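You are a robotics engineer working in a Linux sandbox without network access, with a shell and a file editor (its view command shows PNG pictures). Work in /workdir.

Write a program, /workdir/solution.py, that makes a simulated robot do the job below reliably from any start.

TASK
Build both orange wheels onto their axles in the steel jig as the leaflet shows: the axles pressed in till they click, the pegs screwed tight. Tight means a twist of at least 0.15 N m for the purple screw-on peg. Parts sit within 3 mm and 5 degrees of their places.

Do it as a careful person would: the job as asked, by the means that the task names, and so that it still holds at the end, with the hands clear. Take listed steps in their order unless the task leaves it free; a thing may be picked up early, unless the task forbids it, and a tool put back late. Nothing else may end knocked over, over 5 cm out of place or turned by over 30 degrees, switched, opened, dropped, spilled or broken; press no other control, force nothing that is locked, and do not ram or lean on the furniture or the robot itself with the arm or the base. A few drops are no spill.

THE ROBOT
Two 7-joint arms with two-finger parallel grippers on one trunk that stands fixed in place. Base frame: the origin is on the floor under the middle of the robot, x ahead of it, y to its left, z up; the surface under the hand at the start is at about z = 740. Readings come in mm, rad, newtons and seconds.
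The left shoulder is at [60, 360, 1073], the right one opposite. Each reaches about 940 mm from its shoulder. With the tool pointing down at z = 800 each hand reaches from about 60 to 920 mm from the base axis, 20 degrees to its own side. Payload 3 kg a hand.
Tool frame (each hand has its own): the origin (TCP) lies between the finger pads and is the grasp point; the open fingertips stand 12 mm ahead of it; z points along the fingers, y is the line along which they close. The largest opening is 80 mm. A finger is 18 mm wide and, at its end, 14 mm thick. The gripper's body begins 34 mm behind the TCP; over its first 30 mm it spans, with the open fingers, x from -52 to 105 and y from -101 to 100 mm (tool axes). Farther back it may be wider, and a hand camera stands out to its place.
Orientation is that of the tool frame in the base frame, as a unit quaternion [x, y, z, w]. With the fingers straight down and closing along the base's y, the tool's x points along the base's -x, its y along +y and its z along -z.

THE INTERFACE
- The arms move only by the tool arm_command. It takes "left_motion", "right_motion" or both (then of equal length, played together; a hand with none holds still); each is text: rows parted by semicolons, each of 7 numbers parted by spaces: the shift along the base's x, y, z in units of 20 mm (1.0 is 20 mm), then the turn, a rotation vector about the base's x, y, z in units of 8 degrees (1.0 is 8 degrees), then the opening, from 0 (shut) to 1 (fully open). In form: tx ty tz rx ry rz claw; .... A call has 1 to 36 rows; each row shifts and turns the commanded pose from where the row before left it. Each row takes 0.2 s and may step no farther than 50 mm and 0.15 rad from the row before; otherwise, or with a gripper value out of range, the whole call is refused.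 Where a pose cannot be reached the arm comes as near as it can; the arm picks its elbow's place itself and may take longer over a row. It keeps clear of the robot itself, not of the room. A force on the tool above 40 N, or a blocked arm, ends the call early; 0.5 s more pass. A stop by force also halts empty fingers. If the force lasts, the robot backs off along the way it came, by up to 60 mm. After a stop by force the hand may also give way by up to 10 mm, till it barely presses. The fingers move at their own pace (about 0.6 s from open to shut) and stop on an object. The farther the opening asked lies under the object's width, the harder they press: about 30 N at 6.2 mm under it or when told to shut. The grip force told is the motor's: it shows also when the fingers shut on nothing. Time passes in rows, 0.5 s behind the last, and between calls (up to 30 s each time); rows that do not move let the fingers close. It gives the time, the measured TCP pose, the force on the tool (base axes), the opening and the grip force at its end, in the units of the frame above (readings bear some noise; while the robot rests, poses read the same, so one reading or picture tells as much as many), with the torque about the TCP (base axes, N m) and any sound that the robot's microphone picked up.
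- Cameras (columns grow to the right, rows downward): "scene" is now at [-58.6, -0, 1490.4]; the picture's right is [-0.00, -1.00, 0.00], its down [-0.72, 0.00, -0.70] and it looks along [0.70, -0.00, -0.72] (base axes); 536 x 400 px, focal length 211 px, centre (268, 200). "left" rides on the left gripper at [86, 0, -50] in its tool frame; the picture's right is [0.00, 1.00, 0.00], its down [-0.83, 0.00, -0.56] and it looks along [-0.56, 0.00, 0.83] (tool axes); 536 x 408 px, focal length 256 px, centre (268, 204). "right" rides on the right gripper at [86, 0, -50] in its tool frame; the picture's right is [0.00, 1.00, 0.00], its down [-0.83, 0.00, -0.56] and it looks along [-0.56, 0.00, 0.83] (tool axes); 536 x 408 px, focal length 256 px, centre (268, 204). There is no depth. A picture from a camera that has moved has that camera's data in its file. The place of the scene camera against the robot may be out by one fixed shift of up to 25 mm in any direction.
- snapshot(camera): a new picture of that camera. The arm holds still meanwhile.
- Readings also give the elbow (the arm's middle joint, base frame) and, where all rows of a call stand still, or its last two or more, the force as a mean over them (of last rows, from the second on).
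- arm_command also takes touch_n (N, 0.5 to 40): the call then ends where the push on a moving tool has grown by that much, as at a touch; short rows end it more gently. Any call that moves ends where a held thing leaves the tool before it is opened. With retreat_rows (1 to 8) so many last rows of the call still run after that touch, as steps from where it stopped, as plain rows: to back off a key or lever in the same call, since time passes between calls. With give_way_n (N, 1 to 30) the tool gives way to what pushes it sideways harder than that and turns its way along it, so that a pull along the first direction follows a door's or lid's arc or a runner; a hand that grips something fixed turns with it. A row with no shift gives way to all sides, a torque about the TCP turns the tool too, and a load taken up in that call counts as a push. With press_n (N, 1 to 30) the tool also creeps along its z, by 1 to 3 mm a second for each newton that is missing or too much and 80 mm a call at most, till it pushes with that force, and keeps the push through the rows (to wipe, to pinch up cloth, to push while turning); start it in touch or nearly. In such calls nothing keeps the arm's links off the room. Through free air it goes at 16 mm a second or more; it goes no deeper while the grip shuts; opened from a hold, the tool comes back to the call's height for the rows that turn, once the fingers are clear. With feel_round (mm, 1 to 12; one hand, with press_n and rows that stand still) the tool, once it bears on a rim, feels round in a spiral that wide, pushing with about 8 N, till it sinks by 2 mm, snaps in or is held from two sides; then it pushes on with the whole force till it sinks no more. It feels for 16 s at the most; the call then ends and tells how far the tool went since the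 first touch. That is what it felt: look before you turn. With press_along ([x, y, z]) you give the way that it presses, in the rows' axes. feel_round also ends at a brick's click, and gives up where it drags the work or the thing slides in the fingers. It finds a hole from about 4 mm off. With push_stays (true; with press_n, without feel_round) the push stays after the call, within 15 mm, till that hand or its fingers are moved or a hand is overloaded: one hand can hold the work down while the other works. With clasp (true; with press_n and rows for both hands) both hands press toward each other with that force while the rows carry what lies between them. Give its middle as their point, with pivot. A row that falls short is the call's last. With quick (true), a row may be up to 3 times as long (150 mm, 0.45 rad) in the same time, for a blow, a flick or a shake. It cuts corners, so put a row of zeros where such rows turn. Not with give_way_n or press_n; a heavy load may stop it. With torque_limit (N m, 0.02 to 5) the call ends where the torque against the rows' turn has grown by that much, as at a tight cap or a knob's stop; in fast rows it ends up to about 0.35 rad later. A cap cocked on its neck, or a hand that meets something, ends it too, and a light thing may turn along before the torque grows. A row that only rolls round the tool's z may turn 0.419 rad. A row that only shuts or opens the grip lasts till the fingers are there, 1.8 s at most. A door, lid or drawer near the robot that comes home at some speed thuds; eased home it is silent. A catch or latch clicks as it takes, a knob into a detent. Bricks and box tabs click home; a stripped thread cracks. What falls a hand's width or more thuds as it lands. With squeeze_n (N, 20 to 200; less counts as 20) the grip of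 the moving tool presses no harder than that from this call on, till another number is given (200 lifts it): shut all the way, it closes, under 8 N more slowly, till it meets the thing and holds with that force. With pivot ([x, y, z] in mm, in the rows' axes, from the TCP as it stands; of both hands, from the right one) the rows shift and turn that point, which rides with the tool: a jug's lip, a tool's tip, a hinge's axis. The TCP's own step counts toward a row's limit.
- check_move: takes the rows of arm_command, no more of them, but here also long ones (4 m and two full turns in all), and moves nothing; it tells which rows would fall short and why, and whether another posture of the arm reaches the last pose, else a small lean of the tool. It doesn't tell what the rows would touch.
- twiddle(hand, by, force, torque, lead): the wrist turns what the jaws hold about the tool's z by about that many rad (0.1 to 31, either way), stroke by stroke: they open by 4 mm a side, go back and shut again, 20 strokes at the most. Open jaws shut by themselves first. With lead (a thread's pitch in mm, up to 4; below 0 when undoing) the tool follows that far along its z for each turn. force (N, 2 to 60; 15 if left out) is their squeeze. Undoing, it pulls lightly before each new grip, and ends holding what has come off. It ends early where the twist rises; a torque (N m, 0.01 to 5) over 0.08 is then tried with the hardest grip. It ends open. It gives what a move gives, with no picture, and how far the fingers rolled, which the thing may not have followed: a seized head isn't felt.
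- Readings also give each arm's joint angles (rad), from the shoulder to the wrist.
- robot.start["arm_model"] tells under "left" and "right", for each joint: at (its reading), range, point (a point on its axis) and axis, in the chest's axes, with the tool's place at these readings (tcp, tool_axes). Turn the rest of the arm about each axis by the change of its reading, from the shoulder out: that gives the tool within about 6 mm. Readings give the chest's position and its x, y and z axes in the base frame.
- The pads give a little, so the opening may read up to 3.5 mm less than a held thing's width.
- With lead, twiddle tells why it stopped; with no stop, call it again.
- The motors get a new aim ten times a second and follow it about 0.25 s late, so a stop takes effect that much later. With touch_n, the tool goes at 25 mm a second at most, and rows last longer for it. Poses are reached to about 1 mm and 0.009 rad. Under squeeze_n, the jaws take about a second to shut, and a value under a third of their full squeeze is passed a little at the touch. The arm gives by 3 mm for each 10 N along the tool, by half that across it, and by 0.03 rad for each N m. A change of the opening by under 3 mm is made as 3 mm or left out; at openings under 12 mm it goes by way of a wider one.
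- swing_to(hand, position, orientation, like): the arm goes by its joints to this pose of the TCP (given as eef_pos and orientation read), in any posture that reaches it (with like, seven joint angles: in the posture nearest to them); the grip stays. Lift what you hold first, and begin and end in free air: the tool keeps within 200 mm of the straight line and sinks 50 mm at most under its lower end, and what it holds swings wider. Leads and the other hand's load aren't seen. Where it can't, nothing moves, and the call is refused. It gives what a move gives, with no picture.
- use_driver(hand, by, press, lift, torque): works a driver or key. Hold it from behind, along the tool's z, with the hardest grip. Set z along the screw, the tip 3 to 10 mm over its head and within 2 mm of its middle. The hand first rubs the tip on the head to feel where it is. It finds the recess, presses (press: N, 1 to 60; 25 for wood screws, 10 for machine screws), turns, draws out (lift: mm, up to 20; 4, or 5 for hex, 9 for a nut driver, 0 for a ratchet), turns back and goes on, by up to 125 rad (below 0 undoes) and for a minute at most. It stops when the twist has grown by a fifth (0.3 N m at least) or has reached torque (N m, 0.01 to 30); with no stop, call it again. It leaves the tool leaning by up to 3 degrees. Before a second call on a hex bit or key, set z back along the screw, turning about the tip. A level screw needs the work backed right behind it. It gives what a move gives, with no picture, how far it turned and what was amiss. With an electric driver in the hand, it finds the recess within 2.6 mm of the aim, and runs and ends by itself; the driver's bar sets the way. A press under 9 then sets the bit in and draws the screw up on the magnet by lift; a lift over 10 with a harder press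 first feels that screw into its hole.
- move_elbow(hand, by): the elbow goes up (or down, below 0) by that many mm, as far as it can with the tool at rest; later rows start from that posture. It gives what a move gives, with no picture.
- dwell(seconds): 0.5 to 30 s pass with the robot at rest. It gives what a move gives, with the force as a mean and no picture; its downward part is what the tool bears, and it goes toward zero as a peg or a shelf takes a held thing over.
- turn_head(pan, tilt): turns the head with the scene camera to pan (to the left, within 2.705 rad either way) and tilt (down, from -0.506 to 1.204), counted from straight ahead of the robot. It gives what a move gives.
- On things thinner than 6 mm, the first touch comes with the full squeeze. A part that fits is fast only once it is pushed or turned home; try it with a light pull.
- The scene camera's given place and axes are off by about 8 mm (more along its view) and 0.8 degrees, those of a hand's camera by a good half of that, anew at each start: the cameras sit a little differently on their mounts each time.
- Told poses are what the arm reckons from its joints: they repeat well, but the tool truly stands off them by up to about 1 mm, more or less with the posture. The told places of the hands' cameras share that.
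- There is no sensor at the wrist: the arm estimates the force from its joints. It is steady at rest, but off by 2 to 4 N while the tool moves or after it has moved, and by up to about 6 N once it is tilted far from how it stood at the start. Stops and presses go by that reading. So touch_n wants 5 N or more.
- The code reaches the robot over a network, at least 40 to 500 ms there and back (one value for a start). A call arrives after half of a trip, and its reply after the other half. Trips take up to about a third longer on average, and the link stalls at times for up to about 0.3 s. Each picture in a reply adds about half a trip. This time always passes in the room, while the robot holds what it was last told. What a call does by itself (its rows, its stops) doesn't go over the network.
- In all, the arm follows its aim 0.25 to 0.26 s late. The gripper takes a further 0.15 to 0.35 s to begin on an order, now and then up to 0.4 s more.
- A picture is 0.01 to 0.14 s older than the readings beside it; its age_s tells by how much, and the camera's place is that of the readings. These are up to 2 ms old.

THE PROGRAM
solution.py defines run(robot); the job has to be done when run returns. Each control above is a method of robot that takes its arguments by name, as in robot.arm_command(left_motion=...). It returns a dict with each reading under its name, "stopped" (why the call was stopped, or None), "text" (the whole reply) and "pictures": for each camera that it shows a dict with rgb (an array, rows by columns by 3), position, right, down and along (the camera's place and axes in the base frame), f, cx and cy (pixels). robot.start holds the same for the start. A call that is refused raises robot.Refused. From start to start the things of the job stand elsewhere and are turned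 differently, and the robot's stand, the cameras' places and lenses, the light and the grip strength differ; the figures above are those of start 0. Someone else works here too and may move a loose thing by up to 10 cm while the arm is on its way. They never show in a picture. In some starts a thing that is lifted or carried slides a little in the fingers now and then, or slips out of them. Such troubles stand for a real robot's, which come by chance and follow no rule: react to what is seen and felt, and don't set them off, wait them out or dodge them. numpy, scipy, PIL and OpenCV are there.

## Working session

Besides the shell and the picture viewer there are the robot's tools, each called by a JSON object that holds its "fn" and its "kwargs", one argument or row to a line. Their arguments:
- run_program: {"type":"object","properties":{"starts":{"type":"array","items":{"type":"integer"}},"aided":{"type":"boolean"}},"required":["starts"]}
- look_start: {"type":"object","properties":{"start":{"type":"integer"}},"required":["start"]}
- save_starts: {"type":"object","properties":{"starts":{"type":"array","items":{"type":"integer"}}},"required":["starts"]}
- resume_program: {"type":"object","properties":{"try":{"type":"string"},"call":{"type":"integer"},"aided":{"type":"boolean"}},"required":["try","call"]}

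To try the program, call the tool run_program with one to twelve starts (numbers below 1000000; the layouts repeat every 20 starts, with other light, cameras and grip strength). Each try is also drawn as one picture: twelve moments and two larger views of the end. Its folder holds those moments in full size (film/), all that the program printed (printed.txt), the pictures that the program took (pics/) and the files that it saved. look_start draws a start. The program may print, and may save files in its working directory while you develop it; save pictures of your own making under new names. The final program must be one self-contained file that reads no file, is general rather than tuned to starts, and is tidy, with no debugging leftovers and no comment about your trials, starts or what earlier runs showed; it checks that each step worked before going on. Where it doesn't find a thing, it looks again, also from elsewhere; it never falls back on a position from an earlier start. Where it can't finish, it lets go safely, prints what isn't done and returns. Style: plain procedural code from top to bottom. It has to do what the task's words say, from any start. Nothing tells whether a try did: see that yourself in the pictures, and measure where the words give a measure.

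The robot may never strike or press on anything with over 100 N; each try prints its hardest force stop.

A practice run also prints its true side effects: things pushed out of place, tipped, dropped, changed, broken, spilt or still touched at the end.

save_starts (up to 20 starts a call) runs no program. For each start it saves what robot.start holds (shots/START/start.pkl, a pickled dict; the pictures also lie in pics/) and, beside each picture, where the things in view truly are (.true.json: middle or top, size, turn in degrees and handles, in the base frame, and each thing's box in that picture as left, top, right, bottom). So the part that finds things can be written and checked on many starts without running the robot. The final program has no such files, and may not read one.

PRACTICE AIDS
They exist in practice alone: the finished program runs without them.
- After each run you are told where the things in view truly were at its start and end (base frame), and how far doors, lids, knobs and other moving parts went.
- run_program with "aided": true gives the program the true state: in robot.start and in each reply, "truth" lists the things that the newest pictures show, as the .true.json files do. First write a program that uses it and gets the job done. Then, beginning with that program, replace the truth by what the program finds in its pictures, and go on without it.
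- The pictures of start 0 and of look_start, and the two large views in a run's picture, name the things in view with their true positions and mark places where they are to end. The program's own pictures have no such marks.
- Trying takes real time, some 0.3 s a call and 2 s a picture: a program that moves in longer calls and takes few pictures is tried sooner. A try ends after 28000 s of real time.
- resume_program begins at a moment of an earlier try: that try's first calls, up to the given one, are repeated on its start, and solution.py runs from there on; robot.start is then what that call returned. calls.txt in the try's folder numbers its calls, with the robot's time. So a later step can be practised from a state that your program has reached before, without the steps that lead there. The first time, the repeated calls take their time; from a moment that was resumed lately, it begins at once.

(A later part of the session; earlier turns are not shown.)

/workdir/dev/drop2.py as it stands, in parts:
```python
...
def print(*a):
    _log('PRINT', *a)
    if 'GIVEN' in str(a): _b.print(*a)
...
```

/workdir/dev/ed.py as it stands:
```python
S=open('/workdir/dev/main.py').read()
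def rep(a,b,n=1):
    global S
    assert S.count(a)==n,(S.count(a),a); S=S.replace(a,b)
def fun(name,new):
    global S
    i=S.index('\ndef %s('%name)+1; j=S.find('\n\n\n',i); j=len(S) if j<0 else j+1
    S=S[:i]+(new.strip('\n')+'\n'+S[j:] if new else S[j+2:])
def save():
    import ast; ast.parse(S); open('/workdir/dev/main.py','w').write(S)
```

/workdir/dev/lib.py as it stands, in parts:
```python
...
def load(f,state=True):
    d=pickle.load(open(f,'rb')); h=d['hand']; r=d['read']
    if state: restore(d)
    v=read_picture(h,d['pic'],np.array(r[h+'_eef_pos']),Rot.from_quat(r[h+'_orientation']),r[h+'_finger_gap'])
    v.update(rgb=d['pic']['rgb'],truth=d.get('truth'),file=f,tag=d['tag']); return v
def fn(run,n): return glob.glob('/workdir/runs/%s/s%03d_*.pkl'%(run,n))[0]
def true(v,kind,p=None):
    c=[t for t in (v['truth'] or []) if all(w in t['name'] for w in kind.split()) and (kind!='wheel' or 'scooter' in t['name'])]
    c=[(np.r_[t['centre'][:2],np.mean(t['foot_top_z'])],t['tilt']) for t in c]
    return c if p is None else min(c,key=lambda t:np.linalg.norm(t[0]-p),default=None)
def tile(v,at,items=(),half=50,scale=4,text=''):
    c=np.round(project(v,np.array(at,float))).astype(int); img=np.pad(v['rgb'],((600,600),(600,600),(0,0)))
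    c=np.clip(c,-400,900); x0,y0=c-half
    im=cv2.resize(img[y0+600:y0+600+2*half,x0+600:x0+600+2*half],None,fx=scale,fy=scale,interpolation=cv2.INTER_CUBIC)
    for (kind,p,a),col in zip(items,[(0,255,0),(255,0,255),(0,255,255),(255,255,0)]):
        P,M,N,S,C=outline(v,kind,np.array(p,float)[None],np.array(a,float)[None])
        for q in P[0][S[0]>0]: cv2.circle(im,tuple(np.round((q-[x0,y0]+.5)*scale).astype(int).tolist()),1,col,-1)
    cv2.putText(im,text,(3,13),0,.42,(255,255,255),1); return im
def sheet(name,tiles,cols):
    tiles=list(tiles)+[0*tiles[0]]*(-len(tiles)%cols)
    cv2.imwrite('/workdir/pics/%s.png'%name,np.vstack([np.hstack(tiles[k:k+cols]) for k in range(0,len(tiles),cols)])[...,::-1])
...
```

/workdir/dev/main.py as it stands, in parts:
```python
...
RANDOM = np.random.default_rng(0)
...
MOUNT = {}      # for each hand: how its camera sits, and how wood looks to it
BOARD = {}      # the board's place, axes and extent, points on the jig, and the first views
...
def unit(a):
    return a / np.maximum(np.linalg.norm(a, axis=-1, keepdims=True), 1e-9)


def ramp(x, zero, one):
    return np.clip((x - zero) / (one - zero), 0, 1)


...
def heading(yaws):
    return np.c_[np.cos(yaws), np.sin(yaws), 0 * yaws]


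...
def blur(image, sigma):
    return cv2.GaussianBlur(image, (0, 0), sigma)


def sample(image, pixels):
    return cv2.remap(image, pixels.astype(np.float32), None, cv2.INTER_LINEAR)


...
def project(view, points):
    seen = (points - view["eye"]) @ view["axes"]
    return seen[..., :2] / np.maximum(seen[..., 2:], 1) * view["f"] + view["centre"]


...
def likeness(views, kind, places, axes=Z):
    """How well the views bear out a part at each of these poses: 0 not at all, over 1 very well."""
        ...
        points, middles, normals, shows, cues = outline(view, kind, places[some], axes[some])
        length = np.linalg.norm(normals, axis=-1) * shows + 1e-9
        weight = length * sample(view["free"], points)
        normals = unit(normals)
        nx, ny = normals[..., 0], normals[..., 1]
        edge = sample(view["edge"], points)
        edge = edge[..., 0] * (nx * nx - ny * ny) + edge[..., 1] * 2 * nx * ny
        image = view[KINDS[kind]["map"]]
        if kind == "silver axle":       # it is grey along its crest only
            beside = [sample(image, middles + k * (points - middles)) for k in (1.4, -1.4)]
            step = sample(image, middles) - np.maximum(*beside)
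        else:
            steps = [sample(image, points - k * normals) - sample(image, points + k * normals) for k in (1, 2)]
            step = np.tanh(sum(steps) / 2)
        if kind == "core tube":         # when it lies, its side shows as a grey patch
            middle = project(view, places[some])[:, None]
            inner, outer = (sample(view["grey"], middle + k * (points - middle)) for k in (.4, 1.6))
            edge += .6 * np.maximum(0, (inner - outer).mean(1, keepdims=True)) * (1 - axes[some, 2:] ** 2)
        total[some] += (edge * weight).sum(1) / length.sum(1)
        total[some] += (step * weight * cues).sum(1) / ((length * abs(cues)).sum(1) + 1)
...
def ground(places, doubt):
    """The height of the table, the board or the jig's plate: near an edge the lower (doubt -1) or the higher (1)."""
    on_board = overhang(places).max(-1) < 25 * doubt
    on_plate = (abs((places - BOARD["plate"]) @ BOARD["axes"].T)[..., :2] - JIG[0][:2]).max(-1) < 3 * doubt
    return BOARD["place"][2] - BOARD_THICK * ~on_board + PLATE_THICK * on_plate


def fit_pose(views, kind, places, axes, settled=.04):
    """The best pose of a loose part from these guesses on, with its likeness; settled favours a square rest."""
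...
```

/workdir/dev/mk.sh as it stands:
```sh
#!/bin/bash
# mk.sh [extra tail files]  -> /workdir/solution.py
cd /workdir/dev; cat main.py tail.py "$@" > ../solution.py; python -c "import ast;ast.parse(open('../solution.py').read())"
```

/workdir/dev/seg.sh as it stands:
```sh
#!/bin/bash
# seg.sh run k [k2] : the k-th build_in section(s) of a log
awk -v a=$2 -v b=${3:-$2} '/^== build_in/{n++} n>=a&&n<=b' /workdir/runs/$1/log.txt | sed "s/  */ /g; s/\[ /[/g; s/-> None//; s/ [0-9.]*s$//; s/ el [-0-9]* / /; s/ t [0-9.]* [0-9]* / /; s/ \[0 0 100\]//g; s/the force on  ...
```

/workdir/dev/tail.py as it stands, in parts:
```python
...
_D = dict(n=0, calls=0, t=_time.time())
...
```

{"fn": "run_program", "kwargs": {
  "starts": [180,182,185,186,190,191],
  "aided": true
}}

```text
start 180: the program ran to its end; ended at 462 s after 209 calls; force stops 0; side effects: none; picture: runs/026_start180/film.png
truly, at the start (base frame, mm): short gold spacer middle [596.0, 231.0, 764.0], turned -90.0 degrees; blue wheel bearing middle [521.0, 231.0, 763.0], turned -90.0 degrees; short gold spacer middle [596.0, -159.0, 764.0], turned -90.0 degrees; blue wheel bearing middle [521.0, 301.0, 763.0], turned -90.0 degrees; silver core tube middle [521.0, 371.0, 765.0], turned -90.0 degrees; orange scooter wheel middle [696.0, 316.0, 774.0], turned -90.0 degrees; long red spacer middle [596.0, 301.0, 767.0], turned -90.0 degrees; blue wheel bearing middle [521.0, -159.0, 763.0], turned -90.0 degrees; long red spacer middle [596.0, -229.0, 767.0], turned -90.0 degrees; blue wheel bearing middle [521.0, -229.0, 763.0], turned -90.0 degrees; silver core tube middle [521.0, -299.0, 765.0], turned -90.0 degrees; orange scooter wheel middle [696.0, -244.0, 774.0], turned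 -90.0 degrees; silver short axle middle [701.0, -124.0, 782.0], turned -90.0 degrees; purple screw-on peg middle [683.0, 411.0, 775.0], turned 31.0 degrees; black long axle middle [701.0, 196.0, 788.0], turned -90.0 degrees; purple screw-on peg middle [579.0, -314.0, 775.0], turned 171.0 degrees
truly, at the end (base frame, mm): short gold spacer middle [566.0, 106.0, 788.0], turned 150.0 degrees; blue wheel bearing middle [521.0, 231.0, 763.0], turned -90.0 degrees; short gold spacer middle [596.0, -159.0, 764.0], turned -90.0 degrees; blue wheel bearing middle [521.0, 301.0, 763.0], turned -90.0 degrees; orange scooter wheel middle [696.0, 316.0, 774.0], turned -90.0 degrees; blue wheel bearing middle [521.0, -159.0, 763.0], turned -90.0 degrees; long red spacer middle [596.0, -229.0, 767.0], turned -90.0 degrees; blue wheel bearing middle [521.0, -229.0, 763.0], turned -90.0 degrees; silver core tube middle [521.0, -299.0, 765.0], turned -90.0 degrees; orange scooter wheel middle [696.0, -244.0, 774.0], turned -90.0 degrees; silver short axle middle [566.0, 106.0, 805.0], turned -89.0 degrees; purple screw-on peg middle [683.0, 411.0, 775.0], turned 31.0 degrees; black long axle middle [566.0, -34.0, 811.0], turned 117.0 degrees; purple screw-on peg middle [579.0, -314.0, 775.0], turned 171.0 degrees; teal t-shirt middle [726.0, -488.0, 775.0], its own corners (two of the hem, then the upper outer ends) [[731.0, -407.0, 742.0], [749.0, -483.0, 741.0], [628.0, -504.0, 741.0], [799.0, -427.0, 743.0]], the middle of its top edge [674.0, -580.0, 742.0], 17% lying open; steel wheel jig middle [566.0, 36.0, 767.0], turned -90.0 degrees

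start 182: the program ran to its end; ended at 431 s after 189 calls; force stops 0; side effects: none; picture: runs/026_start182/film.png
truly, at the start (base frame, mm): short gold spacer middle [646.0, 231.0, 764.0], turned -90.0 degrees; blue wheel bearing middle [571.0, 231.0, 763.0], turned -90.0 degrees; short gold spacer middle [646.0, -159.0, 764.0], turned -90.0 degrees; blue wheel bearing middle [571.0, 301.0, 763.0], turned -90.0 degrees; silver core tube middle [571.0, 371.0, 765.0], turned -90.0 degrees; orange scooter wheel middle [746.0, 316.0, 774.0], turned -90.0 degrees; long red spacer middle [646.0, 301.0, 767.0], turned -90.0 degrees; blue wheel bearing middle [571.0, -159.0, 763.0], turned -90.0 degrees; long red spacer middle [646.0, -229.0, 767.0], turned -90.0 degrees; blue wheel bearing middle [571.0, -229.0, 763.0], turned -90.0 degrees; silver core tube middle [571.0, -299.0, 765.0], turned -90.0 degrees; orange scooter wheel middle [746.0, -244.0, 774.0], turned -90.0 degrees; silver short axle middle [751.0, -124.0, 782.0], turned -90.0 degrees; purple screw-on peg middle [525.0, 340.0, 775.0], turned -80.0 degrees; black long axle middle [751.0, 196.0, 788.0], turned -90.0 degrees; purple screw-on peg middle [646.0, -299.0, 775.0], turned -90.0 degrees
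truly, at the end (base frame, mm): short gold spacer middle [616.0, 106.0, 788.0], turned -86.0 degrees; blue wheel bearing middle [571.0, 231.0, 763.0], turned -90.0 degrees; short gold spacer middle [646.0, -159.0, 764.0], turned -90.0 degrees; orange scooter wheel middle [746.0, 316.0, 774.0], turned -90.0 degrees; blue wheel bearing middle [571.0, -159.0, 763.0], turned -90.0 degrees; long red spacer middle [646.0, -229.0, 767.0], turned -90.0 degrees; blue wheel bearing middle [571.0, -229.0, 763.0], turned -90.0 degrees; silver core tube middle [571.0, -299.0, 765.0], turned -90.0 degrees; orange scooter wheel middle [746.0, -244.0, 774.0], turned -90.0 degrees; silver short axle middle [616.0, 106.0, 805.0], turned -1.0 degrees; purple screw-on peg middle [525.0, 340.0, 775.0], turned -80.0 degrees; black long axle middle [616.0, -34.0, 811.0], turned 41.0 degrees; purple screw-on peg middle [646.0, -299.0, 775.0], turned -90.0 degrees; teal t-shirt middle [776.0, -488.0, 775.0], its own corners (two of the hem, then the upper outer ends) [[781.0, -407.0, 742.0], [799.0, -483.0, 741.0], [678.0, -504.0, 741.0], [849.0, -427.0, 743.0]], the middle of its top edge [724.0, -580.0, 742.0], 17% lying open; steel wheel jig middle [616.0, 36.0, 767.0], turned -90.0 degrees; wheel board middle [666.0, 36.0, 754.0], turned -90.0 degrees

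start 185: the program ran to its end; ended at 672 s after 199 calls; force stops 0; side effects: none; picture: runs/026_start185/film.png
truly, at the start (base frame, mm): short gold spacer middle [746.0, 281.0, 764.0], turned -90.0 degrees; blue wheel bearing middle [671.0, 281.0, 763.0], turned -90.0 degrees; short gold spacer middle [746.0, -109.0, 764.0], turned -90.0 degrees; blue wheel bearing middle [671.0, 351.0, 763.0], turned -90.0 degrees; silver core tube middle [671.0, 421.0, 765.0], turned -90.0 degrees; orange scooter wheel middle [846.0, 366.0, 774.0], turned -90.0 degrees; long red spacer middle [746.0, 351.0, 767.0], turned -90.0 degrees; blue wheel bearing middle [671.0, -109.0, 763.0], turned -90.0 degrees; long red spacer middle [746.0, -179.0, 767.0], turned -90.0 degrees; blue wheel bearing middle [671.0, -179.0, 763.0], turned -90.0 degrees; silver core tube middle [671.0, -249.0, 765.0], turned -90.0 degrees; orange scooter wheel middle [846.0, -194.0, 774.0], turned -90.0 degrees; silver short axle middle [851.0, -74.0, 782.0], turned -90.0 degrees; purple screw-on peg middle [842.0, 505.0, 757.0], turned 176.0 degrees; black long axle middle [851.0, 246.0, 788.0], turned -90.0 degrees; purple screw-on peg middle [746.0, -249.0, 775.0], turned -90.0 degrees
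truly, at the end (base frame, mm): short gold spacer middle [746.0, -109.0, 764.0], turned -90.0 degrees; silver core tube middle [671.0, 421.0, 765.0], turned -90.0 degrees; orange scooter wheel middle [846.0, 366.0, 774.0], turned -90.0 degrees; blue wheel bearing middle [671.0, -109.0, 763.0], turned -90.0 degrees; long red spacer middle [746.0, -179.0, 767.0], turned -90.0 degrees; blue wheel bearing middle [671.0, -179.0, 763.0], turned -90.0 degrees; silver core tube middle [671.0, -249.0, 765.0], turned -90.0 degrees; orange scooter wheel middle [846.0, -194.0, 774.0], turned -90.0 degrees; purple screw-on peg middle [842.0, 505.0, 757.0], turned 176.0 degrees; black long axle middle [716.0, 16.0, 811.0], turned 24.0 degrees; purple screw-on peg middle [746.0, -249.0, 775.0], turned -90.0 degrees; teal t-shirt middle [876.0, -437.0, 775.0], its own corners (two of the hem, then the upper outer ends) [[881.0, -357.0, 742.0], [899.0, -433.0, 741.0], [778.0, -454.0, 741.0], [949.0, -377.0, 743.0]], the middle of its top edge [824.0, -530.0, 742.0], 17% lying open; steel wheel jig middle [716.0, 86.0, 767.0], turned -90.0 degrees; wheel board middle [766.0, 86.0, 754.0], turned -90.0 degrees
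GIVEN UP the silver axle is not to be seen

start 186: the program ran to its end; ended at 243 s after 124 calls; force stops 0; side effects: none; picture: runs/026_start186/film.png
truly, at the start (base frame, mm): short gold spacer middle [596.0, 281.0, 764.0], turned -90.0 degrees; blue wheel bearing middle [521.0, 281.0, 763.0], turned -90.0 degrees; short gold spacer middle [596.0, -109.0, 764.0], turned -90.0 degrees; blue wheel bearing middle [521.0, 351.0, 763.0], turned -90.0 degrees; silver core tube middle [521.0, 421.0, 765.0], turned -90.0 degrees; orange scooter wheel middle [696.0, 366.0, 774.0], turned -90.0 degrees; long red spacer middle [596.0, 351.0, 767.0], turned -90.0 degrees; blue wheel bearing middle [521.0, -109.0, 763.0], turned -90.0 degrees; long red spacer middle [596.0, -179.0, 767.0], turned -90.0 degrees; orange scooter wheel middle [696.0, -194.0, 774.0], turned -90.0 degrees; silver short axle middle [701.0, -74.0, 782.0], turned -90.0 degrees; purple screw-on peg middle [658.0, 196.0, 775.0], turned -83.0 degrees; black long axle middle [701.0, 246.0, 788.0], turned -90.0 degrees; purple screw-on peg middle [642.0, -338.0, 757.0], turned -176.0 degrees; teal t-shirt middle [726.0, -438.0, 775.0], its own corners (two of the hem, then the upper outer ends) [[731.0, -357.0, 742.0], [749.0, -433.0, 741.0], [628.0, -454.0, 741.0], [799.0, -377.0, 743.0]], the middle of its top edge [674.0, -530.0, 742.0], 17% lying open; steel wheel jig middle [566.0, 86.0, 767.0], turned -90.0 degrees
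truly, at the end (base frame, mm): short gold spacer middle [566.0, 156.0, 788.0], turned 21.0 degrees; short gold spacer middle [596.0, -109.0, 764.0], turned -90.0 degrees; orange scooter wheel middle [696.0, 366.0, 774.0], turned -90.0 degrees; blue wheel bearing middle [521.0, -109.0, 763.0], turned -90.0 degrees; long red spacer middle [596.0, -179.0, 767.0], turned -90.0 degrees; blue wheel bearing middle [521.0, -179.0, 763.0], turned -90.0 degrees; silver core tube middle [521.0, -249.0, 765.0], turned -90.0 degrees; orange scooter wheel middle [696.0, -194.0, 774.0], turned -90.0 degrees; silver short axle middle [566.0, 156.0, 805.0], turned -90.0 degrees; purple screw-on peg middle [658.0, 196.0, 775.0], turned -83.0 degrees; black long axle middle [566.0, 16.0, 811.0], turned -89.0 degrees; purple screw-on peg middle [642.0, -338.0, 757.0], turned -176.0 degrees; teal t-shirt middle [726.0, -438.0, 775.0], its own corners (two of the hem, then the upper outer ends) [[731.0, -357.0, 742.0], [749.0, -433.0, 741.0], [628.0, -454.0, 741.0], [799.0, -377.0, 743.0]], the middle of its top edge [674.0, -530.0, 742.0], 17% lying open; steel wheel jig middle [566.0, 86.0, 767.0], turned -90.0 degrees; wheel board middle [616.0, 86.0, 754.0], turned -90.0 degrees

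start 190: the program ran to its end; ended at 542 s after 230 calls; force stops 0; side effects: none; picture: runs/026_start190/film.png
truly, at the start (base frame, mm): short gold spacer middle [596.0, 131.0, 764.0], turned -90.0 degrees; short gold spacer middle [596.0, -259.0, 764.0], turned -90.0 degrees; orange scooter wheel middle [696.0, 216.0, 774.0], turned -90.0 degrees; long red spacer middle [596.0, 201.0, 767.0], turned -90.0 degrees; blue wheel bearing middle [521.0, -259.0, 763.0], turned -90.0 degrees; long red spacer middle [596.0, -329.0, 767.0], turned -90.0 degrees; blue wheel bearing middle [521.0, -329.0, 763.0], turned -90.0 degrees; silver core tube middle [521.0, -399.0, 765.0], turned -90.0 degrees; orange scooter wheel middle [696.0, -344.0, 774.0], turned -90.0 degrees; silver short axle middle [701.0, -224.0, 782.0], turned -90.0 degrees; purple screw-on peg middle [576.0, 266.0, 775.0], turned 142.0 degrees; black long axle middle [701.0, 96.0, 788.0], turned -90.0 degrees; purple screw-on peg middle [571.0, -420.0, 775.0], turned 124.0 degrees; steel wheel jig middle [566.0, -64.0, 767.0], turned -90.0 degrees; wheel board middle [616.0, -64.0, 754.0], turned -90.0 degrees; wheel leaflet middle [878.0, -64.0, 873.0], turned -90.0 degrees
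truly, at the end (base frame, mm): short gold spacer middle [566.0, 6.0, 788.0], turned -98.0 degrees; short gold spacer middle [596.0, -259.0, 764.0], turned -90.0 degrees; orange scooter wheel middle [696.0, 216.0, 774.0], turned -90.0 degrees; blue wheel bearing middle [521.0, -259.0, 763.0], turned -90.0 degrees; long red spacer middle [596.0, -329.0, 767.0], turned -90.0 degrees; blue wheel bearing middle [521.0, -329.0, 763.0], turned -90.0 degrees; silver core tube middle [521.0, -399.0, 765.0], turned -90.0 degrees; orange scooter wheel middle [696.0, -344.0, 774.0], turned -90.0 degrees; silver short axle middle [566.0, 6.0, 805.0], turned -38.0 degrees; purple screw-on peg middle [576.0, 266.0, 775.0], turned 142.0 degrees; black long axle middle [566.0, -134.0, 811.0], turned -175.0 degrees; purple screw-on peg middle [571.0, -420.0, 775.0], turned 124.0 degrees; teal t-shirt middle [726.0, -588.0, 775.0], its own corners (two of the hem, then the upper outer ends) [[731.0, -507.0, 742.0], [749.0, -583.0, 741.0], [628.0, -604.0, 741.0], [799.0, -527.0, 743.0]], the middle of its top edge [674.0, -680.0, 742.0], 17% lying open; steel wheel jig middle [566.0, -64.0, 767.0], turned -90.0 degrees; wheel board middle [616.0, -64.0, 754.0], turned -90.0 degrees

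start 191: the program ran to its end; ended at 335 s after 150 calls; force stops 0; side effects: none; picture: runs/026_start191/film.png
truly, at the start (base frame, mm): short gold spacer middle [596.0, 131.0, 764.0], turned -90.0 degrees; short gold spacer middle [596.0, -259.0, 764.0], turned -90.0 degrees; orange scooter wheel middle [696.0, 216.0, 774.0], turned -90.0 degrees; long red spacer middle [596.0, 201.0, 767.0], turned -90.0 degrees; blue wheel bearing middle [521.0, -259.0, 763.0], turned -90.0 degrees; long red spacer middle [596.0, -329.0, 767.0], turned -90.0 degrees; blue wheel bearing middle [521.0, -329.0, 763.0], turned -90.0 degrees; silver core tube middle [521.0, -399.0, 765.0], turned -90.0 degrees; orange scooter wheel middle [696.0, -344.0, 774.0], turned -90.0 degrees; silver short axle middle [701.0, -224.0, 782.0], turned -90.0 degrees; purple screw-on peg middle [514.0, 310.0, 775.0], turned -162.0 degrees; black long axle middle [701.0, 96.0, 788.0], turned -90.0 degrees; purple screw-on peg middle [674.0, -442.0, 775.0], turned 123.0 degrees; wheel leaflet middle [878.0, -64.0, 873.0], turned -90.0 degrees; wheel board middle [616.0, -64.0, 754.0], turned -90.0 degrees; steel wheel jig middle [566.0, -64.0, 767.0], turned -90.0 degrees
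truly, at the end (base frame, mm): short gold spacer middle [566.0, 6.0, 788.0], turned -37.0 degrees; blue wheel bearing middle [521.0, 131.0, 763.0], turned -90.0 degrees; short gold spacer middle [596.0, -259.0, 764.0], turned -90.0 degrees; orange scooter wheel middle [696.0, 216.0, 774.0], turned -90.0 degrees; blue wheel bearing middle [521.0, -259.0, 763.0], turned -90.0 degrees; long red spacer middle [596.0, -329.0, 767.0], turned -90.0 degrees; blue wheel bearing middle [521.0, -329.0, 763.0], turned -90.0 degrees; silver core tube middle [521.0, -399.0, 765.0], turned -90.0 degrees; orange scooter wheel middle [696.0, -344.0, 774.0], turned -90.0 degrees; silver short axle middle [566.0, 6.0, 805.0], turned 1.0 degrees; purple screw-on peg middle [514.0, 310.0, 775.0], turned -162.0 degrees; black long axle middle [566.0, -134.0, 811.0], turned -168.0 degrees; purple screw-on peg middle [674.0, -442.0, 775.0], turned 123.0 degrees; teal t-shirt middle [726.0, -588.0, 775.0], its own corners (two of the hem, then the upper outer ends) [[731.0, -507.0, 742.0], [749.0, -583.0, 741.0], [628.0, -604.0, 741.0], [799.0, -527.0, 743.0]], the middle of its top edge [674.0, -680.0, 742.0], 17% lying open; steel wheel jig middle [566.0, -64.0, 767.0], turned -90.0 degrees; wheel board middle [616.0, -64.0, 754.0], turned -90.0 degrees
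```

```bash
cd /workdir/dev && export OMP_NUM_THREADS=1 OPENBLAS_NUM_THREADS=1; python ev.py 026; W=200 ./seg.sh 026_start185 1 | grep -E "find_loose|locate|PRINT|seek" | sed 's/<silver axle [^>]*>) ->/->/' | head -60; python - <<'E'
from lib import *
for n in range(13,60):
    try: v=load(fn('026_start185',n))
    except IndexError: break
    print(n,[(t[0].tolist(),t[1]) for t in true(v,'silver axle')],end='; ')
E
```

```text
80 1 silver axle v13-20 0.22/0 | at ['669 -70 782.5/0'] setdown 0
80 2 black axle v21-39 0.41/-15 DRAG | at ['616 86 766./78'] setdown 2
80 3 gold spacer v40-55 0.44/30 DRAGx2 | at ['536 287 760./90'] setdown 1
82 1 silver axle v13-26 0.67/30 | at ['695 19 760.5/100'] setdown 2
82 2 black axle v27-37 0.61/15 | at ['707 51 757.5/92'] setdown 1
82 3 gold spacer v38-51 0.8/0 DRAG | at ['621 128 768.5/0'] setdown 0
85 1 silver axle v15-52 0.72/-15 nogrip GIVENUP | at ['737 90 768./90'] setdown 0
85 2 black axle v53-66 0.13/30 | at ['863 203 757.5/92'] setdown 2
86 1 silver axle v13-20 0.4/0 | at ['642 28 782.5/0'] setdown 0
86 2 black axle v21-29 0.59/0 | at ['617 105 795.5/0'] setdown 0
86 3 gold spacer v30-36 0.82/15 | at ['573 257 756.5/0'] setdown 0
90 1 silver axle v13-47 0.47/15 nottherex2 | at ['656 -93 757.5/93'] setdown 3
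90 2 black axle v48-59 0.63/30 | at ['636 -75 763.5/102'] setdown 1
90 3 gold spacer v60-65 0.18/-15 | at ['595 111 756.5/0'] setdown 0
91 1 silver axle v13-23 0.3/-15 | at ['633 -146 763.5/80'] setdown 1
91 2 black axle v24-34 0.33/30 | at ['672 4 757./92'] setdown 1
91 3 gold spacer v35-40 0.4/-15 | at ['603 86 756.5/180'] setdown 0
 # locate ((v15) -> True <silver axle [851. -73.5 781.7]> 0.17 TRUE [851. -74. 782.5] tilt 0
PRINT FORCED silver axle 0.72/-15
PRINT The silver axle for the silver axle: dropped.
== seek (<silver axle [753.3 91.8 858.6]>)
 # find_loose ((v16 v17 v18) -> ([737.2 89.1 768.9] [-1. -0.2 -0. ] 0.20)
 # find_loose ((v17 v18 v19) -> ([753.3 91.8 858.6] [0. 0. 1.] 0)
 # find_loose ((v18 v19 v20) -> ([754.4 106.4 780.8] [-0.4 0.7 0.6] 0.26)
 # find_loose ((v19 v20 v21) -> ([921.2 140.1 757.6] [-0. -1. 0.] 0.28)
 # find_loose ((v20 v21 v22) -> ([759.6 101.1 774.9] [-0.4 0.7 0.6] 0.28)
 # find_loose ((v21 v22 v23) -> ([753.3 91.8 858.6] [0. 0. 1.] 0)
 # find_loose ((v22 v23 v24) -> ([936.5 78.3 745.5] [-0. 1. -0.] 0.24)
 # find_loose ((v23 v24 v25) -> ([875.6 -57.6 760.7] [0.8 0.5 -0.2] 0.13)
 # find_loose ((v24 v25 v26) -> ([869.3 -32.3 823.4] [-0.8 -0.1 0.5] 0.30)
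 # find_loose ((v25 v26 v27) -> ([860.8 -20.1 851.1] [-0.3 0.1 1. ] 0.34)
 # seek (<silver axle [753.3 91.8 858.6]>)  <silver axle [844.7 -70.2 797.7]>TRUE [737. 90. 768.] tilt 90
 # locate ((v28) -> True <silver axle [844.7 -70.2 797.7]> -0.08 TRUE [737. 90. 768.] tilt 90
PRINT The silver axle for the silver axle: the fingers did not close on it.
== seek (<silver axle [844.7 -70.2 797.7]>)
 # find_loose ((v29 v30 v31) -> ([840.1 -79. 777.3] [-0.6 -0.3 0.7] 0.19)
 # find_loose ((v30 v31 v32) -> ([739.4 55. 791. ] [-0.1 -0.6 0.8] 0.10)
 # find_loose ((v31 v32 v33) -> ([757.9 98.8 780.7] [-0.4 0.3 0.9] 0.28)
 # find_loose ((v32 v33 v34) -> ([920.9 22.5 757.9] [-0.1 1. 0. ] 0.27)
 # find_loose ((v33 v34 v35) -> ([923.3 213.9 756.9] [0. -1. -0.] 0.29)
 # find_loose ((v34 v35 v36) -> ([705.4 96.4 769.2] [1. -0. -0.] 0.11)
 # find_loose ((v35 v36 v37) -> ([864.3 -444. 745.6] [0. -1. 0.] 0.08)
 # find_loose ((v36 v37 v38) -> ([719.3 164.6 829.9] [-0.4 0.7 0.6] 0.29)
 # find_loose ((v37 v38 v39) -> ([775.8 -222.6 844.4] [-0.5 0.7 0.4] 0.40)
 # find_loose ((v38 v39 v40) -> ([844.7 -70.2 797.7] [0. 0. 1.] 0)
 # find_loose ((v39 v40 v41) -> ([923.4 267.1 756.4] [0. -1. -0.] 0.39)
 # find_loose ((v40 v41 v42) -> ([973.3 259.1 767.6] [0.8 -0.1 -0.6] 0.28)
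 # find_loose ((v41 v42 v43) -> ([845.2 -205.4 845.2] [-0.5 0.7 0.5] 0.36)
 # find_loose ((v42 v43 v44) -> ([792.3 -436.8 745.5] [0.4 -0.9 -0. ] 0.09)
 # find_loose ((v43 v44 v45) -> ([737. 89.8 769.5] [1. 0.2 0. ] 0.30)
 # find_loose ((v44 v45 v46) -> ([753. 139.2 758.1] [0. 1. 0.] 0.36)
 # find_loose ((v45 v46 v47) -> ([737.3 89.9 769.9] [1. 0.2 0. ] 0.35)
 # find_loose ((v46 v47 v48) -> ([493.4 -527.2 745.6] [-0.8 0.5 -0. ] 0.11)
 # find_loose ((v47 v48 v49) -> ([610.5 333.6 744.7] [-0. -1. -0.] 0.19)
 # find_loose ((v48 v49 v50) -> ([937.2 685.9 744.7] [-1. 0. -0.] 0.23)
 # find_loose ((v49 v50 v51) -> ([706.2 686.2 744.1] [1. -0. -0.] 0.17)
 # find_loose ((v50 v51 v52) -> ([490.2 695.6 745.7] [-0.9 -0.5 0. ] 0.10)
PRINT GIVEN UP the silver axle is not to be seen
13 [([851.0, -74.0, 782.5], 0)]; 14 [([851.0, -74.0, 782.5], 0)]; 15 [([851.0, -74.0, 782.5], 0)]; 16 [([737.0, 90.0, 768.0], 90)]; 17 [([737.0, 90.0, 768.0], 90)]; 18 [([737.0, 90.0, 768.0], 90)]; 19 [([737.0, 90.0, 768.0], 90)]; 20 [([737.0, 90.0, 768.0], 90)]; 21 [([737.0, 90.0, 768.0], 90)]; 22 [([737.0, 90.0, 768.0], 90)]; 23 [([737.0, 90.0, 768.0], 90)]; 24 [([737.0, 90.0, 768.0], 90)]; 25 []; 26 [([737.0, 90.0, 768.0], 90)]; 27 [([737.0, 90.0, 768.0], 90)]; 28 [([737.0, 90.0, 768.0], 90)]; 29 [([737.0, 90.0, 768.0], 90)]; 30 [([737.0, 90.0, 768.0], 90)]; 31 [([737.0, 90.0, 768.0], 90)]; 32 [([737.0, 90.0, 768.0], 90)]; 33 [([737.0, 90.0, 768.0], 90)]; 34 [([737.0, 90.0, 768.0], 90)]; 35 [([737.0, 90.0, 768.0], 90)]; 36 [([737.0, 90.0, 768.0], 90)]; 37 [([737.0, 90.0, 768.0], 90)]; 38 [([737.0, 90.0, 768.0], 90)]; 39 [([737.0, 90.0, 768.0], 90)]; 40 []; 41 [([737.0, 90.0, 768.0], 90)]; 42 [([737.0, 90.0, 768.0], 90)]; 43 [([737.0, 90.0, 768.0], 90)]; 44 [([737.0, 90.0, 768.0], 90)]; 45 [([737.0, 90.0,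 768.0], 90)]; 46 [([737.0, 90.0, 768.0], 90)]; 47 [([737.0, 90.0, 768.0], 90)]; 48 [([737.0, 90.0, 768.0], 90)]; 49 []; 50 [([737.0, 90.0, 768.0], 90)]; 51 []; 52 []; 53 []; 54 [([737.0, 90.0, 768.0], 90)]; 55 [([737.0, 90.0, 768.0], 90)]; 56 []; 57 [([737.0, 90.0, 768.0], 90)]; 58 []; 59 []; 
```

```bash
cd /workdir/dev && export OMP_NUM_THREADS=1 OPENBLAS_NUM_THREADS=1; python - <<'E'
from lib import *
p,a=np.array([737.1,89.9,768.8]),unit(np.array([1,.2,0]))
T=[]
for n in (16,17,18,19,20,21,22,23,44,45,46,47):
    v=load(fn('026_start185',n)); s=likeness([v,v,v],'silver axle',p,a)[0]; s2=likeness([v,v,v],'silver axle',p,-a)[0]
    T.append(tile(v,p,(),50,3,'%d %.2f %.2f'%(n,s,s2)))
sheet('plate_axle',T,4)
E
cat bench.py; cat bench_before.txt | tail -25 | cut -c1-200
```

```text
from lib import *
from multiprocessing import Pool
B=[b for b in pickle.load(open('bench.pkl','rb')) if any(k in b[1] for k in sys.argv[1].split(','))]
def one(b):
    run,kind,V,p,tl=b
    load(fn(run,V[0])); first_views(run)
    part=[t for t in all_of(kind) if t['lost']][-1]; part['missed']=[]
    views=[]; res=[]; sure=KINDS[kind]['sure']; t=time.time()
    for n in V[:12]:
        views=views[-2:]+[load(fn(run,n),False)]
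        if is_plain(kind) and len(views)<3: continue
        q,a,s=find_loose(views,part)
        if 'axle' in kind and apart(p,part['home'])<10 and tl<3:
            if s>sure*1.15 and np.linalg.norm(q-p)>10: res.append('P%.2f%s'%(s,q.round()))
            res.append('home'); break
        vis=sample(views[-1]['free'],project(views[-1],p[None,None]))[0,0]>.5
        if s>sure*(1.4 if len(views)<2 else 1.15):
            if np.linalg.norm(q-p)<(10 if 'axle' in kind else 6): res.append('OK%.2f/%.0f'%(s,np.linalg.norm(q-p))); break
            res.append('P%.2f%s'%(s,q.round())); part['missed'].append(q)
        else: res.append(('low%.2f'%s if np.linalg.norm(q-p)<10 else 'x') if vis else '.')
    return run[:3]+'_'+run[9:],kind[:6],V[0],p,tl,' '.join(res),(time.time()-t)/max(1,len(res))
with Pool(2) as P: R=P.map(one,B,1)
for r in R:
    if 'P' in r[5] or 'x' in r[5] or 'low' in r[5] or len(sys.argv)>2: print(*r[:6])
print(len(R),'ok',sum('OK' in r[5] or 'home' in r[5] for r in R),'phantoms',sum(r[5].count('P') for r in R),'unseen',sum(r[5].count('x')+r[5].count('low') for r in R),'t %.1f'%np.mean([r[6] for r in R]))
014_67 silver 14 [692.   62.  794.5] 0 x
014_68 gold s 54 [670.  178.  768.5] 0 P1.29[673. 180. 758.]
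014_70 silver 14 [584. -41. 769.] 93 . low0.29 x
014_70 black  58 [ 776. -111.  745.] 92 x x x P0.64[ 765. -115.  757.]
014_71 peg 186 [ 578. -305.  775.] 0 low0.80 . OK1.30/1
015_66 black  25 [678.  161.  757.5] 92 low0.54
015_67 silver 14 [ 822. -144.  766.] 111 P0.65[ 831. -137.  758.]
015_69 silver 31 [ 565.  -154.   745.5] 93 . . . P0.51[ 585. -182.  771.]
015_69 red sp 55 [ 719.  -113.   771.5] 0 P1.35[ 724. -116.  761.]
015_69 red sp 60 [ 711.  -105.   771.5] 0 P1.36[ 716. -107.  761.]
015_70 bearin 42 [ 23.  171.   49.5] 0 . . . x . . x . . . . x
015_70 bearin 67 [ -354. -1008.    11.] 90 . . . . . . x . . . . .
022_180 gold s 31 [593.  129.  771.5] 90 P1.13[597. 130. 759.]
022_182 bearin 47 [662.  136.  762.5] 50 x x x x . . OK0.86/1
022_183 gold s 24 [633.  162.  768.5] 0 P1.25[638. 164. 756.]
022_184 gold s 24 [578.  108.  768.5] 0 P1.26[583. 111. 756.]
022_184 gold s 49 [581. 123. 766.] 22 P1.21[584. 126. 758.]
022_184 red sp 58 [ 550.  -113.   771.5] 90 P1.30[ 552. -114.  764.]
022_185 bearin 43 [703.  200.  767.5] 0 P1.18[706. 202. 758.]
022_185 bearin 48 [671. 196. 763.] 64 low0.47
022_187 gold s 24 [671.  131.  768.5] 0 P1.24[675. 131. 758.]
022_187 gold s 30 [649.  122.  768.5] 0 P1.31[650. 122. 756.]
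022_187 gold s 40 [650.  119.  768.5] 0 P1.27[652. 119. 756.]
022_191 bearin 41 [540. 130. 762.] 50 x OK0.87/0
155 ok 107 phantoms 22 unseen 20 t 3.7
```

View /workdir/pics/plate_axle.png

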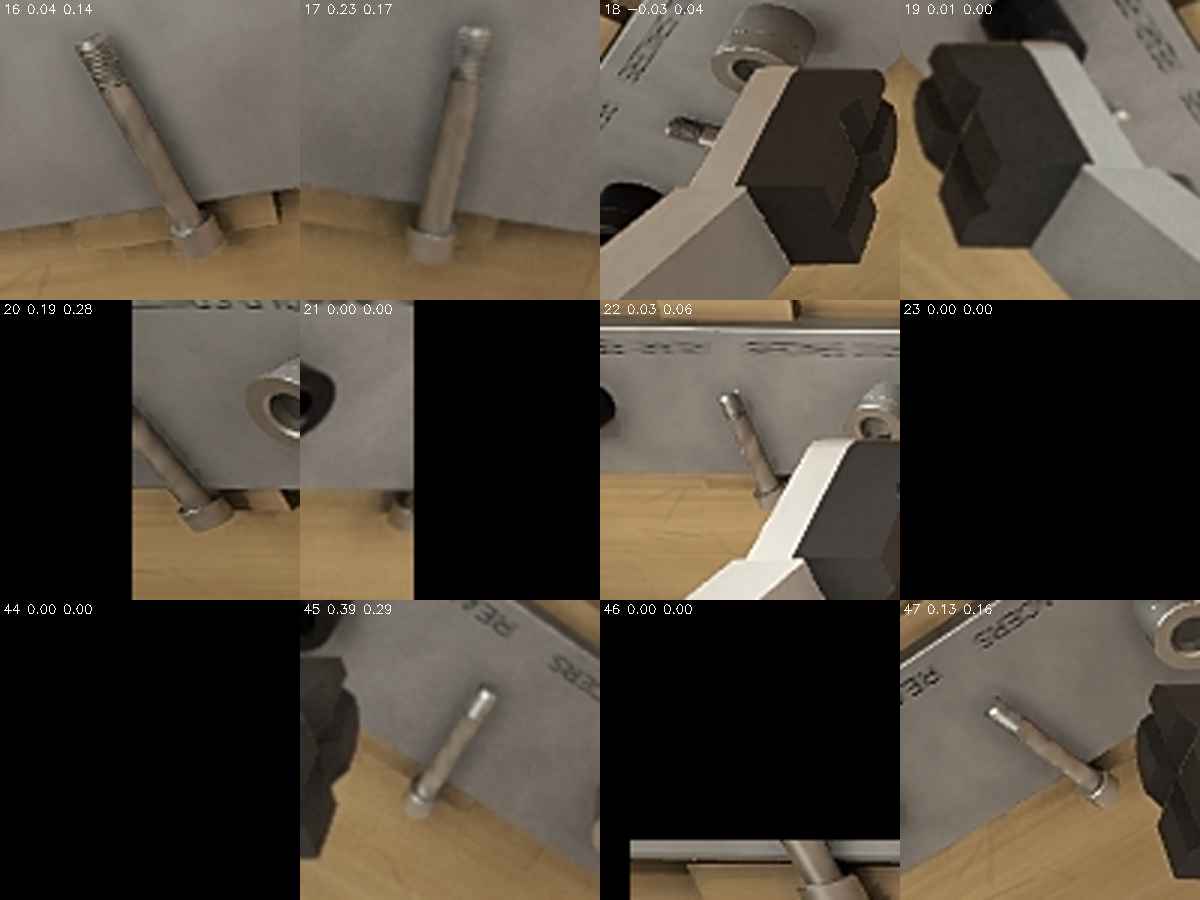

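```bash
cd /workdir/dev && export OMP_NUM_THREADS=1 OPENBLAS_NUM_THREADS=1; cat > t42.py <<'E'
from lib import *
np.set_printoptions(precision=2)
B=[b for b in pickle.load(open('bench.pkl','rb')) if 'silver' in b[1] and 762<b[3][2]<772]
for b in B: print(b[0],b[2][:8],b[3],b[4])
p,a=np.array([737.1,89.9,768.8]),-unit(np.array([1,.2,0]))
ks=np.array([-2.4,-1.8,-1.4,-1,-.6,0,.6,1,1.4,1.8,2.4])
for n in (16,17,22,45,47):
    v=load(fn('026_start185',n))
    side=unit(np.cross(a,v['eye']-p))*3.8
    P=p+np.linspace(-12,28,20)[:,None,None]*a+ks[None,:,None]*side
    logs=np.log(blur(v['rgb'].astype(np.float32),.7)+12)-MOUNT[v['hand']]['wood']; v['br']=logs[...,2]-logs[...,0]
    for m in ('shine','br','odd'): print(n,m.ljust(5),sample(v[m].astype(np.float32),project(v,P)).mean(0))
E
python t42.py
```

```text
014_start70 [14, 15, 16, 17, 18] [584. -41. 769.] 93
014_start71 [14, 15, 16, 17, 18, 19, 20, 21] [ 729. -221.  766.] 111
015_start67 [14, 15, 16] [ 822. -144.  766.] 111
015_start71 [14, 15, 16] [ 728.  -218.   765.5] 111
022_start189 [20, 21, 22] [774. -27. 764.] 106
16 shine [ 0.1   0.02 -0.03 -0.14 -0.16 -0.01 -0.26 -0.52 -0.4  -0.2   0.05]
16 br    [0.46 0.47 0.47 0.39 0.35 0.34 0.33 0.39 0.47 0.48 0.47]
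16 odd   [0.   0.   0.   0.04 0.13 0.09 0.08 0.56 0.23 0.   0.  ]
17 shine [-0.11 -0.3  -0.41 -0.44 -0.23 -0.07 -0.05 -0.22 -0.19 -0.1   0.04]
17 br    [0.42 0.43 0.41 0.34 0.31 0.31 0.29 0.34 0.41 0.41 0.4 ]
17 odd   [0.   0.01 0.13 0.24 0.08 0.04 0.02 0.01 0.   0.   0.  ]
22 shine [ 0.22  0.19  0.17  0.13  0.13  0.19 -0.22 -0.44 -0.26 -0.09  0.09]
22 br    [0.39 0.41 0.42 0.4  0.36 0.35 0.32 0.34 0.42 0.45 0.46]
22 odd   [0.   0.   0.   0.   0.02 0.14 0.33 0.82 0.42 0.06 0.  ]
45 shine [-0.06 -0.18 -0.25 -0.22 -0.02  0.31  0.14 -0.11 -0.25 -0.22 -0.13]
45 br    [0.4  0.4  0.38 0.34 0.33 0.34 0.31 0.32 0.35 0.38 0.39]
45 odd   [0.   0.02 0.15 0.14 0.04 0.45 0.17 0.02 0.14 0.07 0.  ]
47 shine [-0.01 -0.06 -0.09 -0.05  0.16  0.24 -0.14 -0.37 -0.33 -0.25 -0.09]
47 br    [0.38 0.4  0.39 0.37 0.36 0.34 0.29 0.33 0.41 0.43 0.43]
47 odd   [0.   0.   0.   0.05 0.26 0.34 0.03 0.42 0.25 0.05 0.  ]
```

```bash
cd /workdir/dev && export OMP_NUM_THREADS=1 OPENBLAS_NUM_THREADS=1; cp main.py main_026.py; python - <<'E'
import pickle,numpy as np
B=pickle.load(open('bench.pkl','rb'))
if not any(b[0]=='026_start185' for b in B):
    B+=[('026_start185','silver axle',list(range(16,28)),np.array([737.,90,768]),90),('026_start185','silver axle',list(range(29,41)),np.array([737.,90,768]),90),('026_start185','silver axle',list(range(41,53)),np.array([737.,90,768]),90)]
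pickle.dump(B,open('bench.pkl','wb'))
E
timeout 280 python bench.py silver all > s0.txt; python - <<'E'
from ed import *
rep('''        if kind == "silver axle":       # it is grey along its crest only
            beside = [sample(image, middles + k * (points - middles)) for k in (1.4, -1.4)]
            step = sample(image, middles) - np.maximum(*beside)
''','''        if kind == "silver axle":       # its crest is greyer than wood, and a little less grey than the jig
            crest, *beside = (sample(image, middles + k * (points - middles)) for k in (0, 1.4, -1.4))
            step = crest - np.maximum(*beside) + .8 * ramp(np.minimum(*beside) - crest, 0, .1) * ramp(crest, .4, .6)
''')
save()
E
timeout 290 python bench.py silver all > s1.txt; paste -d'\n' s0.txt s1.txt | awk 'NR%2{a=$0;next}{sub(/.*\] [0-9]+ /,"",$0); print a "  ==>  " $0}' | sed 's/  */ /g; s/silver//' | cut -c1-200
```

```text
012_47  14 [754. -46. 782.5] 0 ==> 
012_50  14 [ 701. -224. 782.5] 0 ==> 
012_54  14 [ 777. -184. 782.5] 0 ==> 
012_59  14 [ 701. -224. 782.5] 0 ==> 
014_62  14 [ 751. -124. 782.5] 0 home ==> home
014_63  14 [726. -83. 782.5] 0 x ==> x
014_64  14 [676. -92. 757.] 93 OK0.89/1 ==> OK0.90/1
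014_65  16 [851. -73. 782.5] 0 home ==> home
014_66  14 [659. 58. 757.] 93 x ==> x
014_67  14 [692. 62. 794.5] 0 x ==> x
014_68  14 [797. -66. 798.5] 0 home ==> home
014_69  14 [812. -64. 757.5] 93 OK0.93/1 ==> OK0.93/1
014_70  14 [584. -41. 769.] 93 . low0.28 x ==> . P0.53[585. -31. 769.] P0.52[581. -29. 779.]
014_71  14 [ 729. -221. 766.] 111 OK0.63/2 ==> OK0.63/2
015_62  14 [755. -85. 757.5] 93 OK0.82/1 ==> OK0.82/1
015_63  14 [ 723. -111. 757.5] 93 OK0.92/0 ==> OK0.92/0
015_64  14 [675. -90. 757.] 93 OK0.89/1 ==> OK0.89/1
015_65  16 [851. -26. 757.5] 93 OK0.90/1 ==> OK0.90/1
015_66  14 [661. 60. 757.5] 93 OK0.94/1 ==> OK0.94/1
015_67  14 [ 822. -144. 766.] 111 OK0.67/0 ==> OK0.68/0
015_68  14 [797. -66. 798.5] 0 home ==> home
015_69  14 [815. -68. 757.5] 93 OK0.91/1 ==> OK0.91/1
015_69  20 [814. -55. 757.5] 93 OK0.94/1 ==> OK0.94/1
015_69  31 [ 565. -154. 745.5] 93 . . . P0.46[ 592. -192. 779.] ==> . . . P0.46[ 592. -192. 779.]
015_71  14 [ 728. -218. 765.5] 111 OK0.65/2 ==> OK0.65/2
022_185  16 [815. -12. 782.5] 0 OK0.70/1 ==> OK0.71/1
022_186  14 [643. 90. 761.] 101 . ==> .
022_189  14 [805. -33. 757.] 93 OK0.93/2 ==> OK0.93/2
022_189  20 [774. -27. 764.] 106 OK0.81/0 ==> OK0.82/0
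022_191  14 [ 648. -137. 782.5] 0 OK0.69/1 ==> OK0.69/1
026_185  16 [737. 90. 768.] 90 . . x . low0.25 . x . x x ==> OK0.69/1
026_185  29 [737. 90. 768.] 90 . . x x . . x x . . ==> . . low0.38 OK0.49/1
026_185  41 [737. 90. 768.] 90 x . low0.30 . low0.36 . . x . . ==> P0.58[ 926. -323. 772.] . OK0.56/10
33 ok 20 phantoms 1 unseen 18 t 5.9 ==> 33 ok 23 phantoms 4 unseen 4 t 8.2
```

```bash
cd /workdir/dev && export OMP_NUM_THREADS=1 OPENBLAS_NUM_THREADS=1; cat > t43.py <<'E'
from lib import *
T=[]
for run,ns,p in (('026_start185',(16,17),[737,90,769.]),('026_start185',(45,47),[737,90,769.]),('026_start185',(22,47),[737,90,769.]),('014_start70',(14,15,16,17,18),[584,-41,769.])):
    V=[load(fn(run,n)) for n in ns]; p=np.array(p)
    V=[v for v in V if sample(v['free'],project(v,p[None,None]))[0,0]>.5]
    A=heading(RANDOM.uniform(0,7,3000)); q,a,s=fit_pose(V,'silver axle',p+RANDOM.normal(size=(3000,3)),A)
    res=[]
    for sg in (1,-1):
        d=np.arange(-20,21.); S=likeness(V,'silver axle',q+d[:,None]*a,sg*a); res.append('%+d: %.2f at %d'%(sg,S.max(),d[S.argmax()]))
    print(run,ns,len(V),q-p,a,'%.2f'%s,res)
    T+=[tile(V[0],p,[('silver axle',q,a)],50,3)]
V=[load(fn('026_start185',n)) for n in (41,42,43)]
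T+=[tile(v,[926,-323,772],(),50,3) for v in V[1:]]
sheet('plate_axle2',T,6)
E
python t43.py
```

```text
026_start185 (16, 17) 2 [1.9 0.1 0.3] [-1.  -0.1 -0. ] 0.60 ['+1: 0.60 at 0', '-1: 0.57 at 1']
026_start185 (45, 47) 2 [0.1 0.1 1.1] [1.  0.2 0. ] 0.53 ['+1: 0.53 at 0', '-1: 0.57 at 17']
026_start185 (22, 47) 2 [1.5 0.9 0.6] [-1.  -0.1  0. ] 0.56 ['+1: 0.59 at -7', '-1: 0.46 at 0']
014_start70 (14, 15, 16, 17, 18) 4 [3.3 1.5 1.3] [-0.3  0.9  0. ] 0.59 ['+1: 0.59 at 0', '-1: 0.59 at 8']
```

View /workdir/pics/plate_axle2.png

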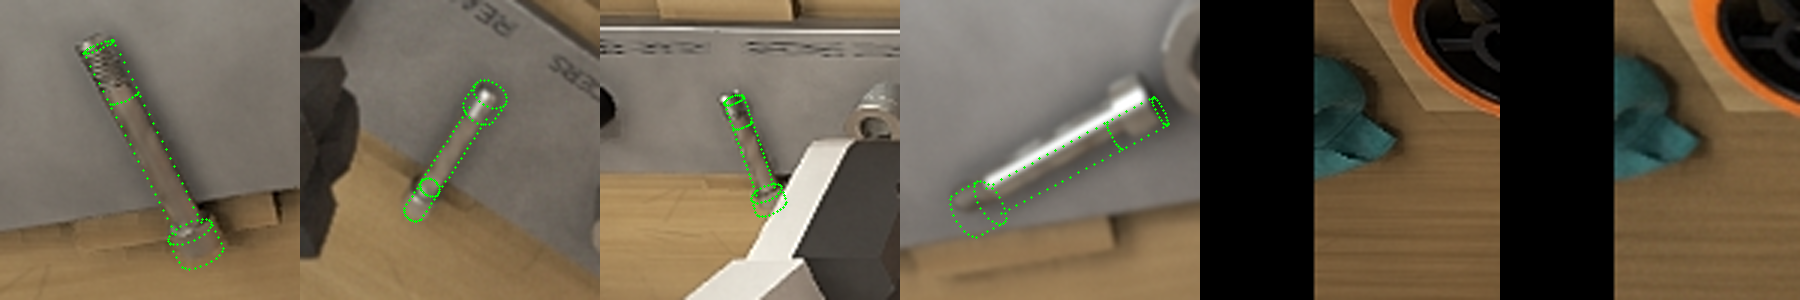

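```bash
cd /workdir/dev && export OMP_NUM_THREADS=1 OPENBLAS_NUM_THREADS=1; python - <<'E'
from ed import *
rep('''            step = crest - np.maximum(*beside) + .8 * ramp(np.minimum(*beside) - crest, 0, .1) * ramp(crest, .4, .6)
''','''            on_jig = ramp(crest, .4, .6) * (ground(places[some], 1) > BOARD["place"][2])[:, None]
            step = crest - np.maximum(*beside) + .7 * on_jig * ramp(np.minimum(*beside) - crest, 0, .1)
''')
save()
E
timeout 400 python bench.py silver | sed 's/  */ /g' | tail -12; awk 'length>120' main.py
cat > drop3.py <<'E'

def _plan():
    if 'plan' not in _D:
        r = np.random.default_rng(_D['noise'])
        _D['plan'] = {1: (round(r.uniform(.72, .9), 2), int(r.choice([-15, 15, -25])))}
    return _D['plan']
E
./mk.sh drop2.py drop3.py
```

```text
014_63 silver 14 [726. -83. 782.5] 0 x
014_66 silver 14 [659. 58. 757.] 93 x
014_67 silver 14 [692. 62. 794.5] 0 x
015_69 silver 31 [ 565. -154. 745.5] 93 . . . P0.50[ 587. -186. 782.]
026_185 silver 29 [737. 90. 768.] 90 . . low0.34 OK0.45/1
026_185 silver 41 [737. 90. 768.] 90 x . OK0.49/1
33 ok 25 phantoms 1 unseen 5 t 7.0
```

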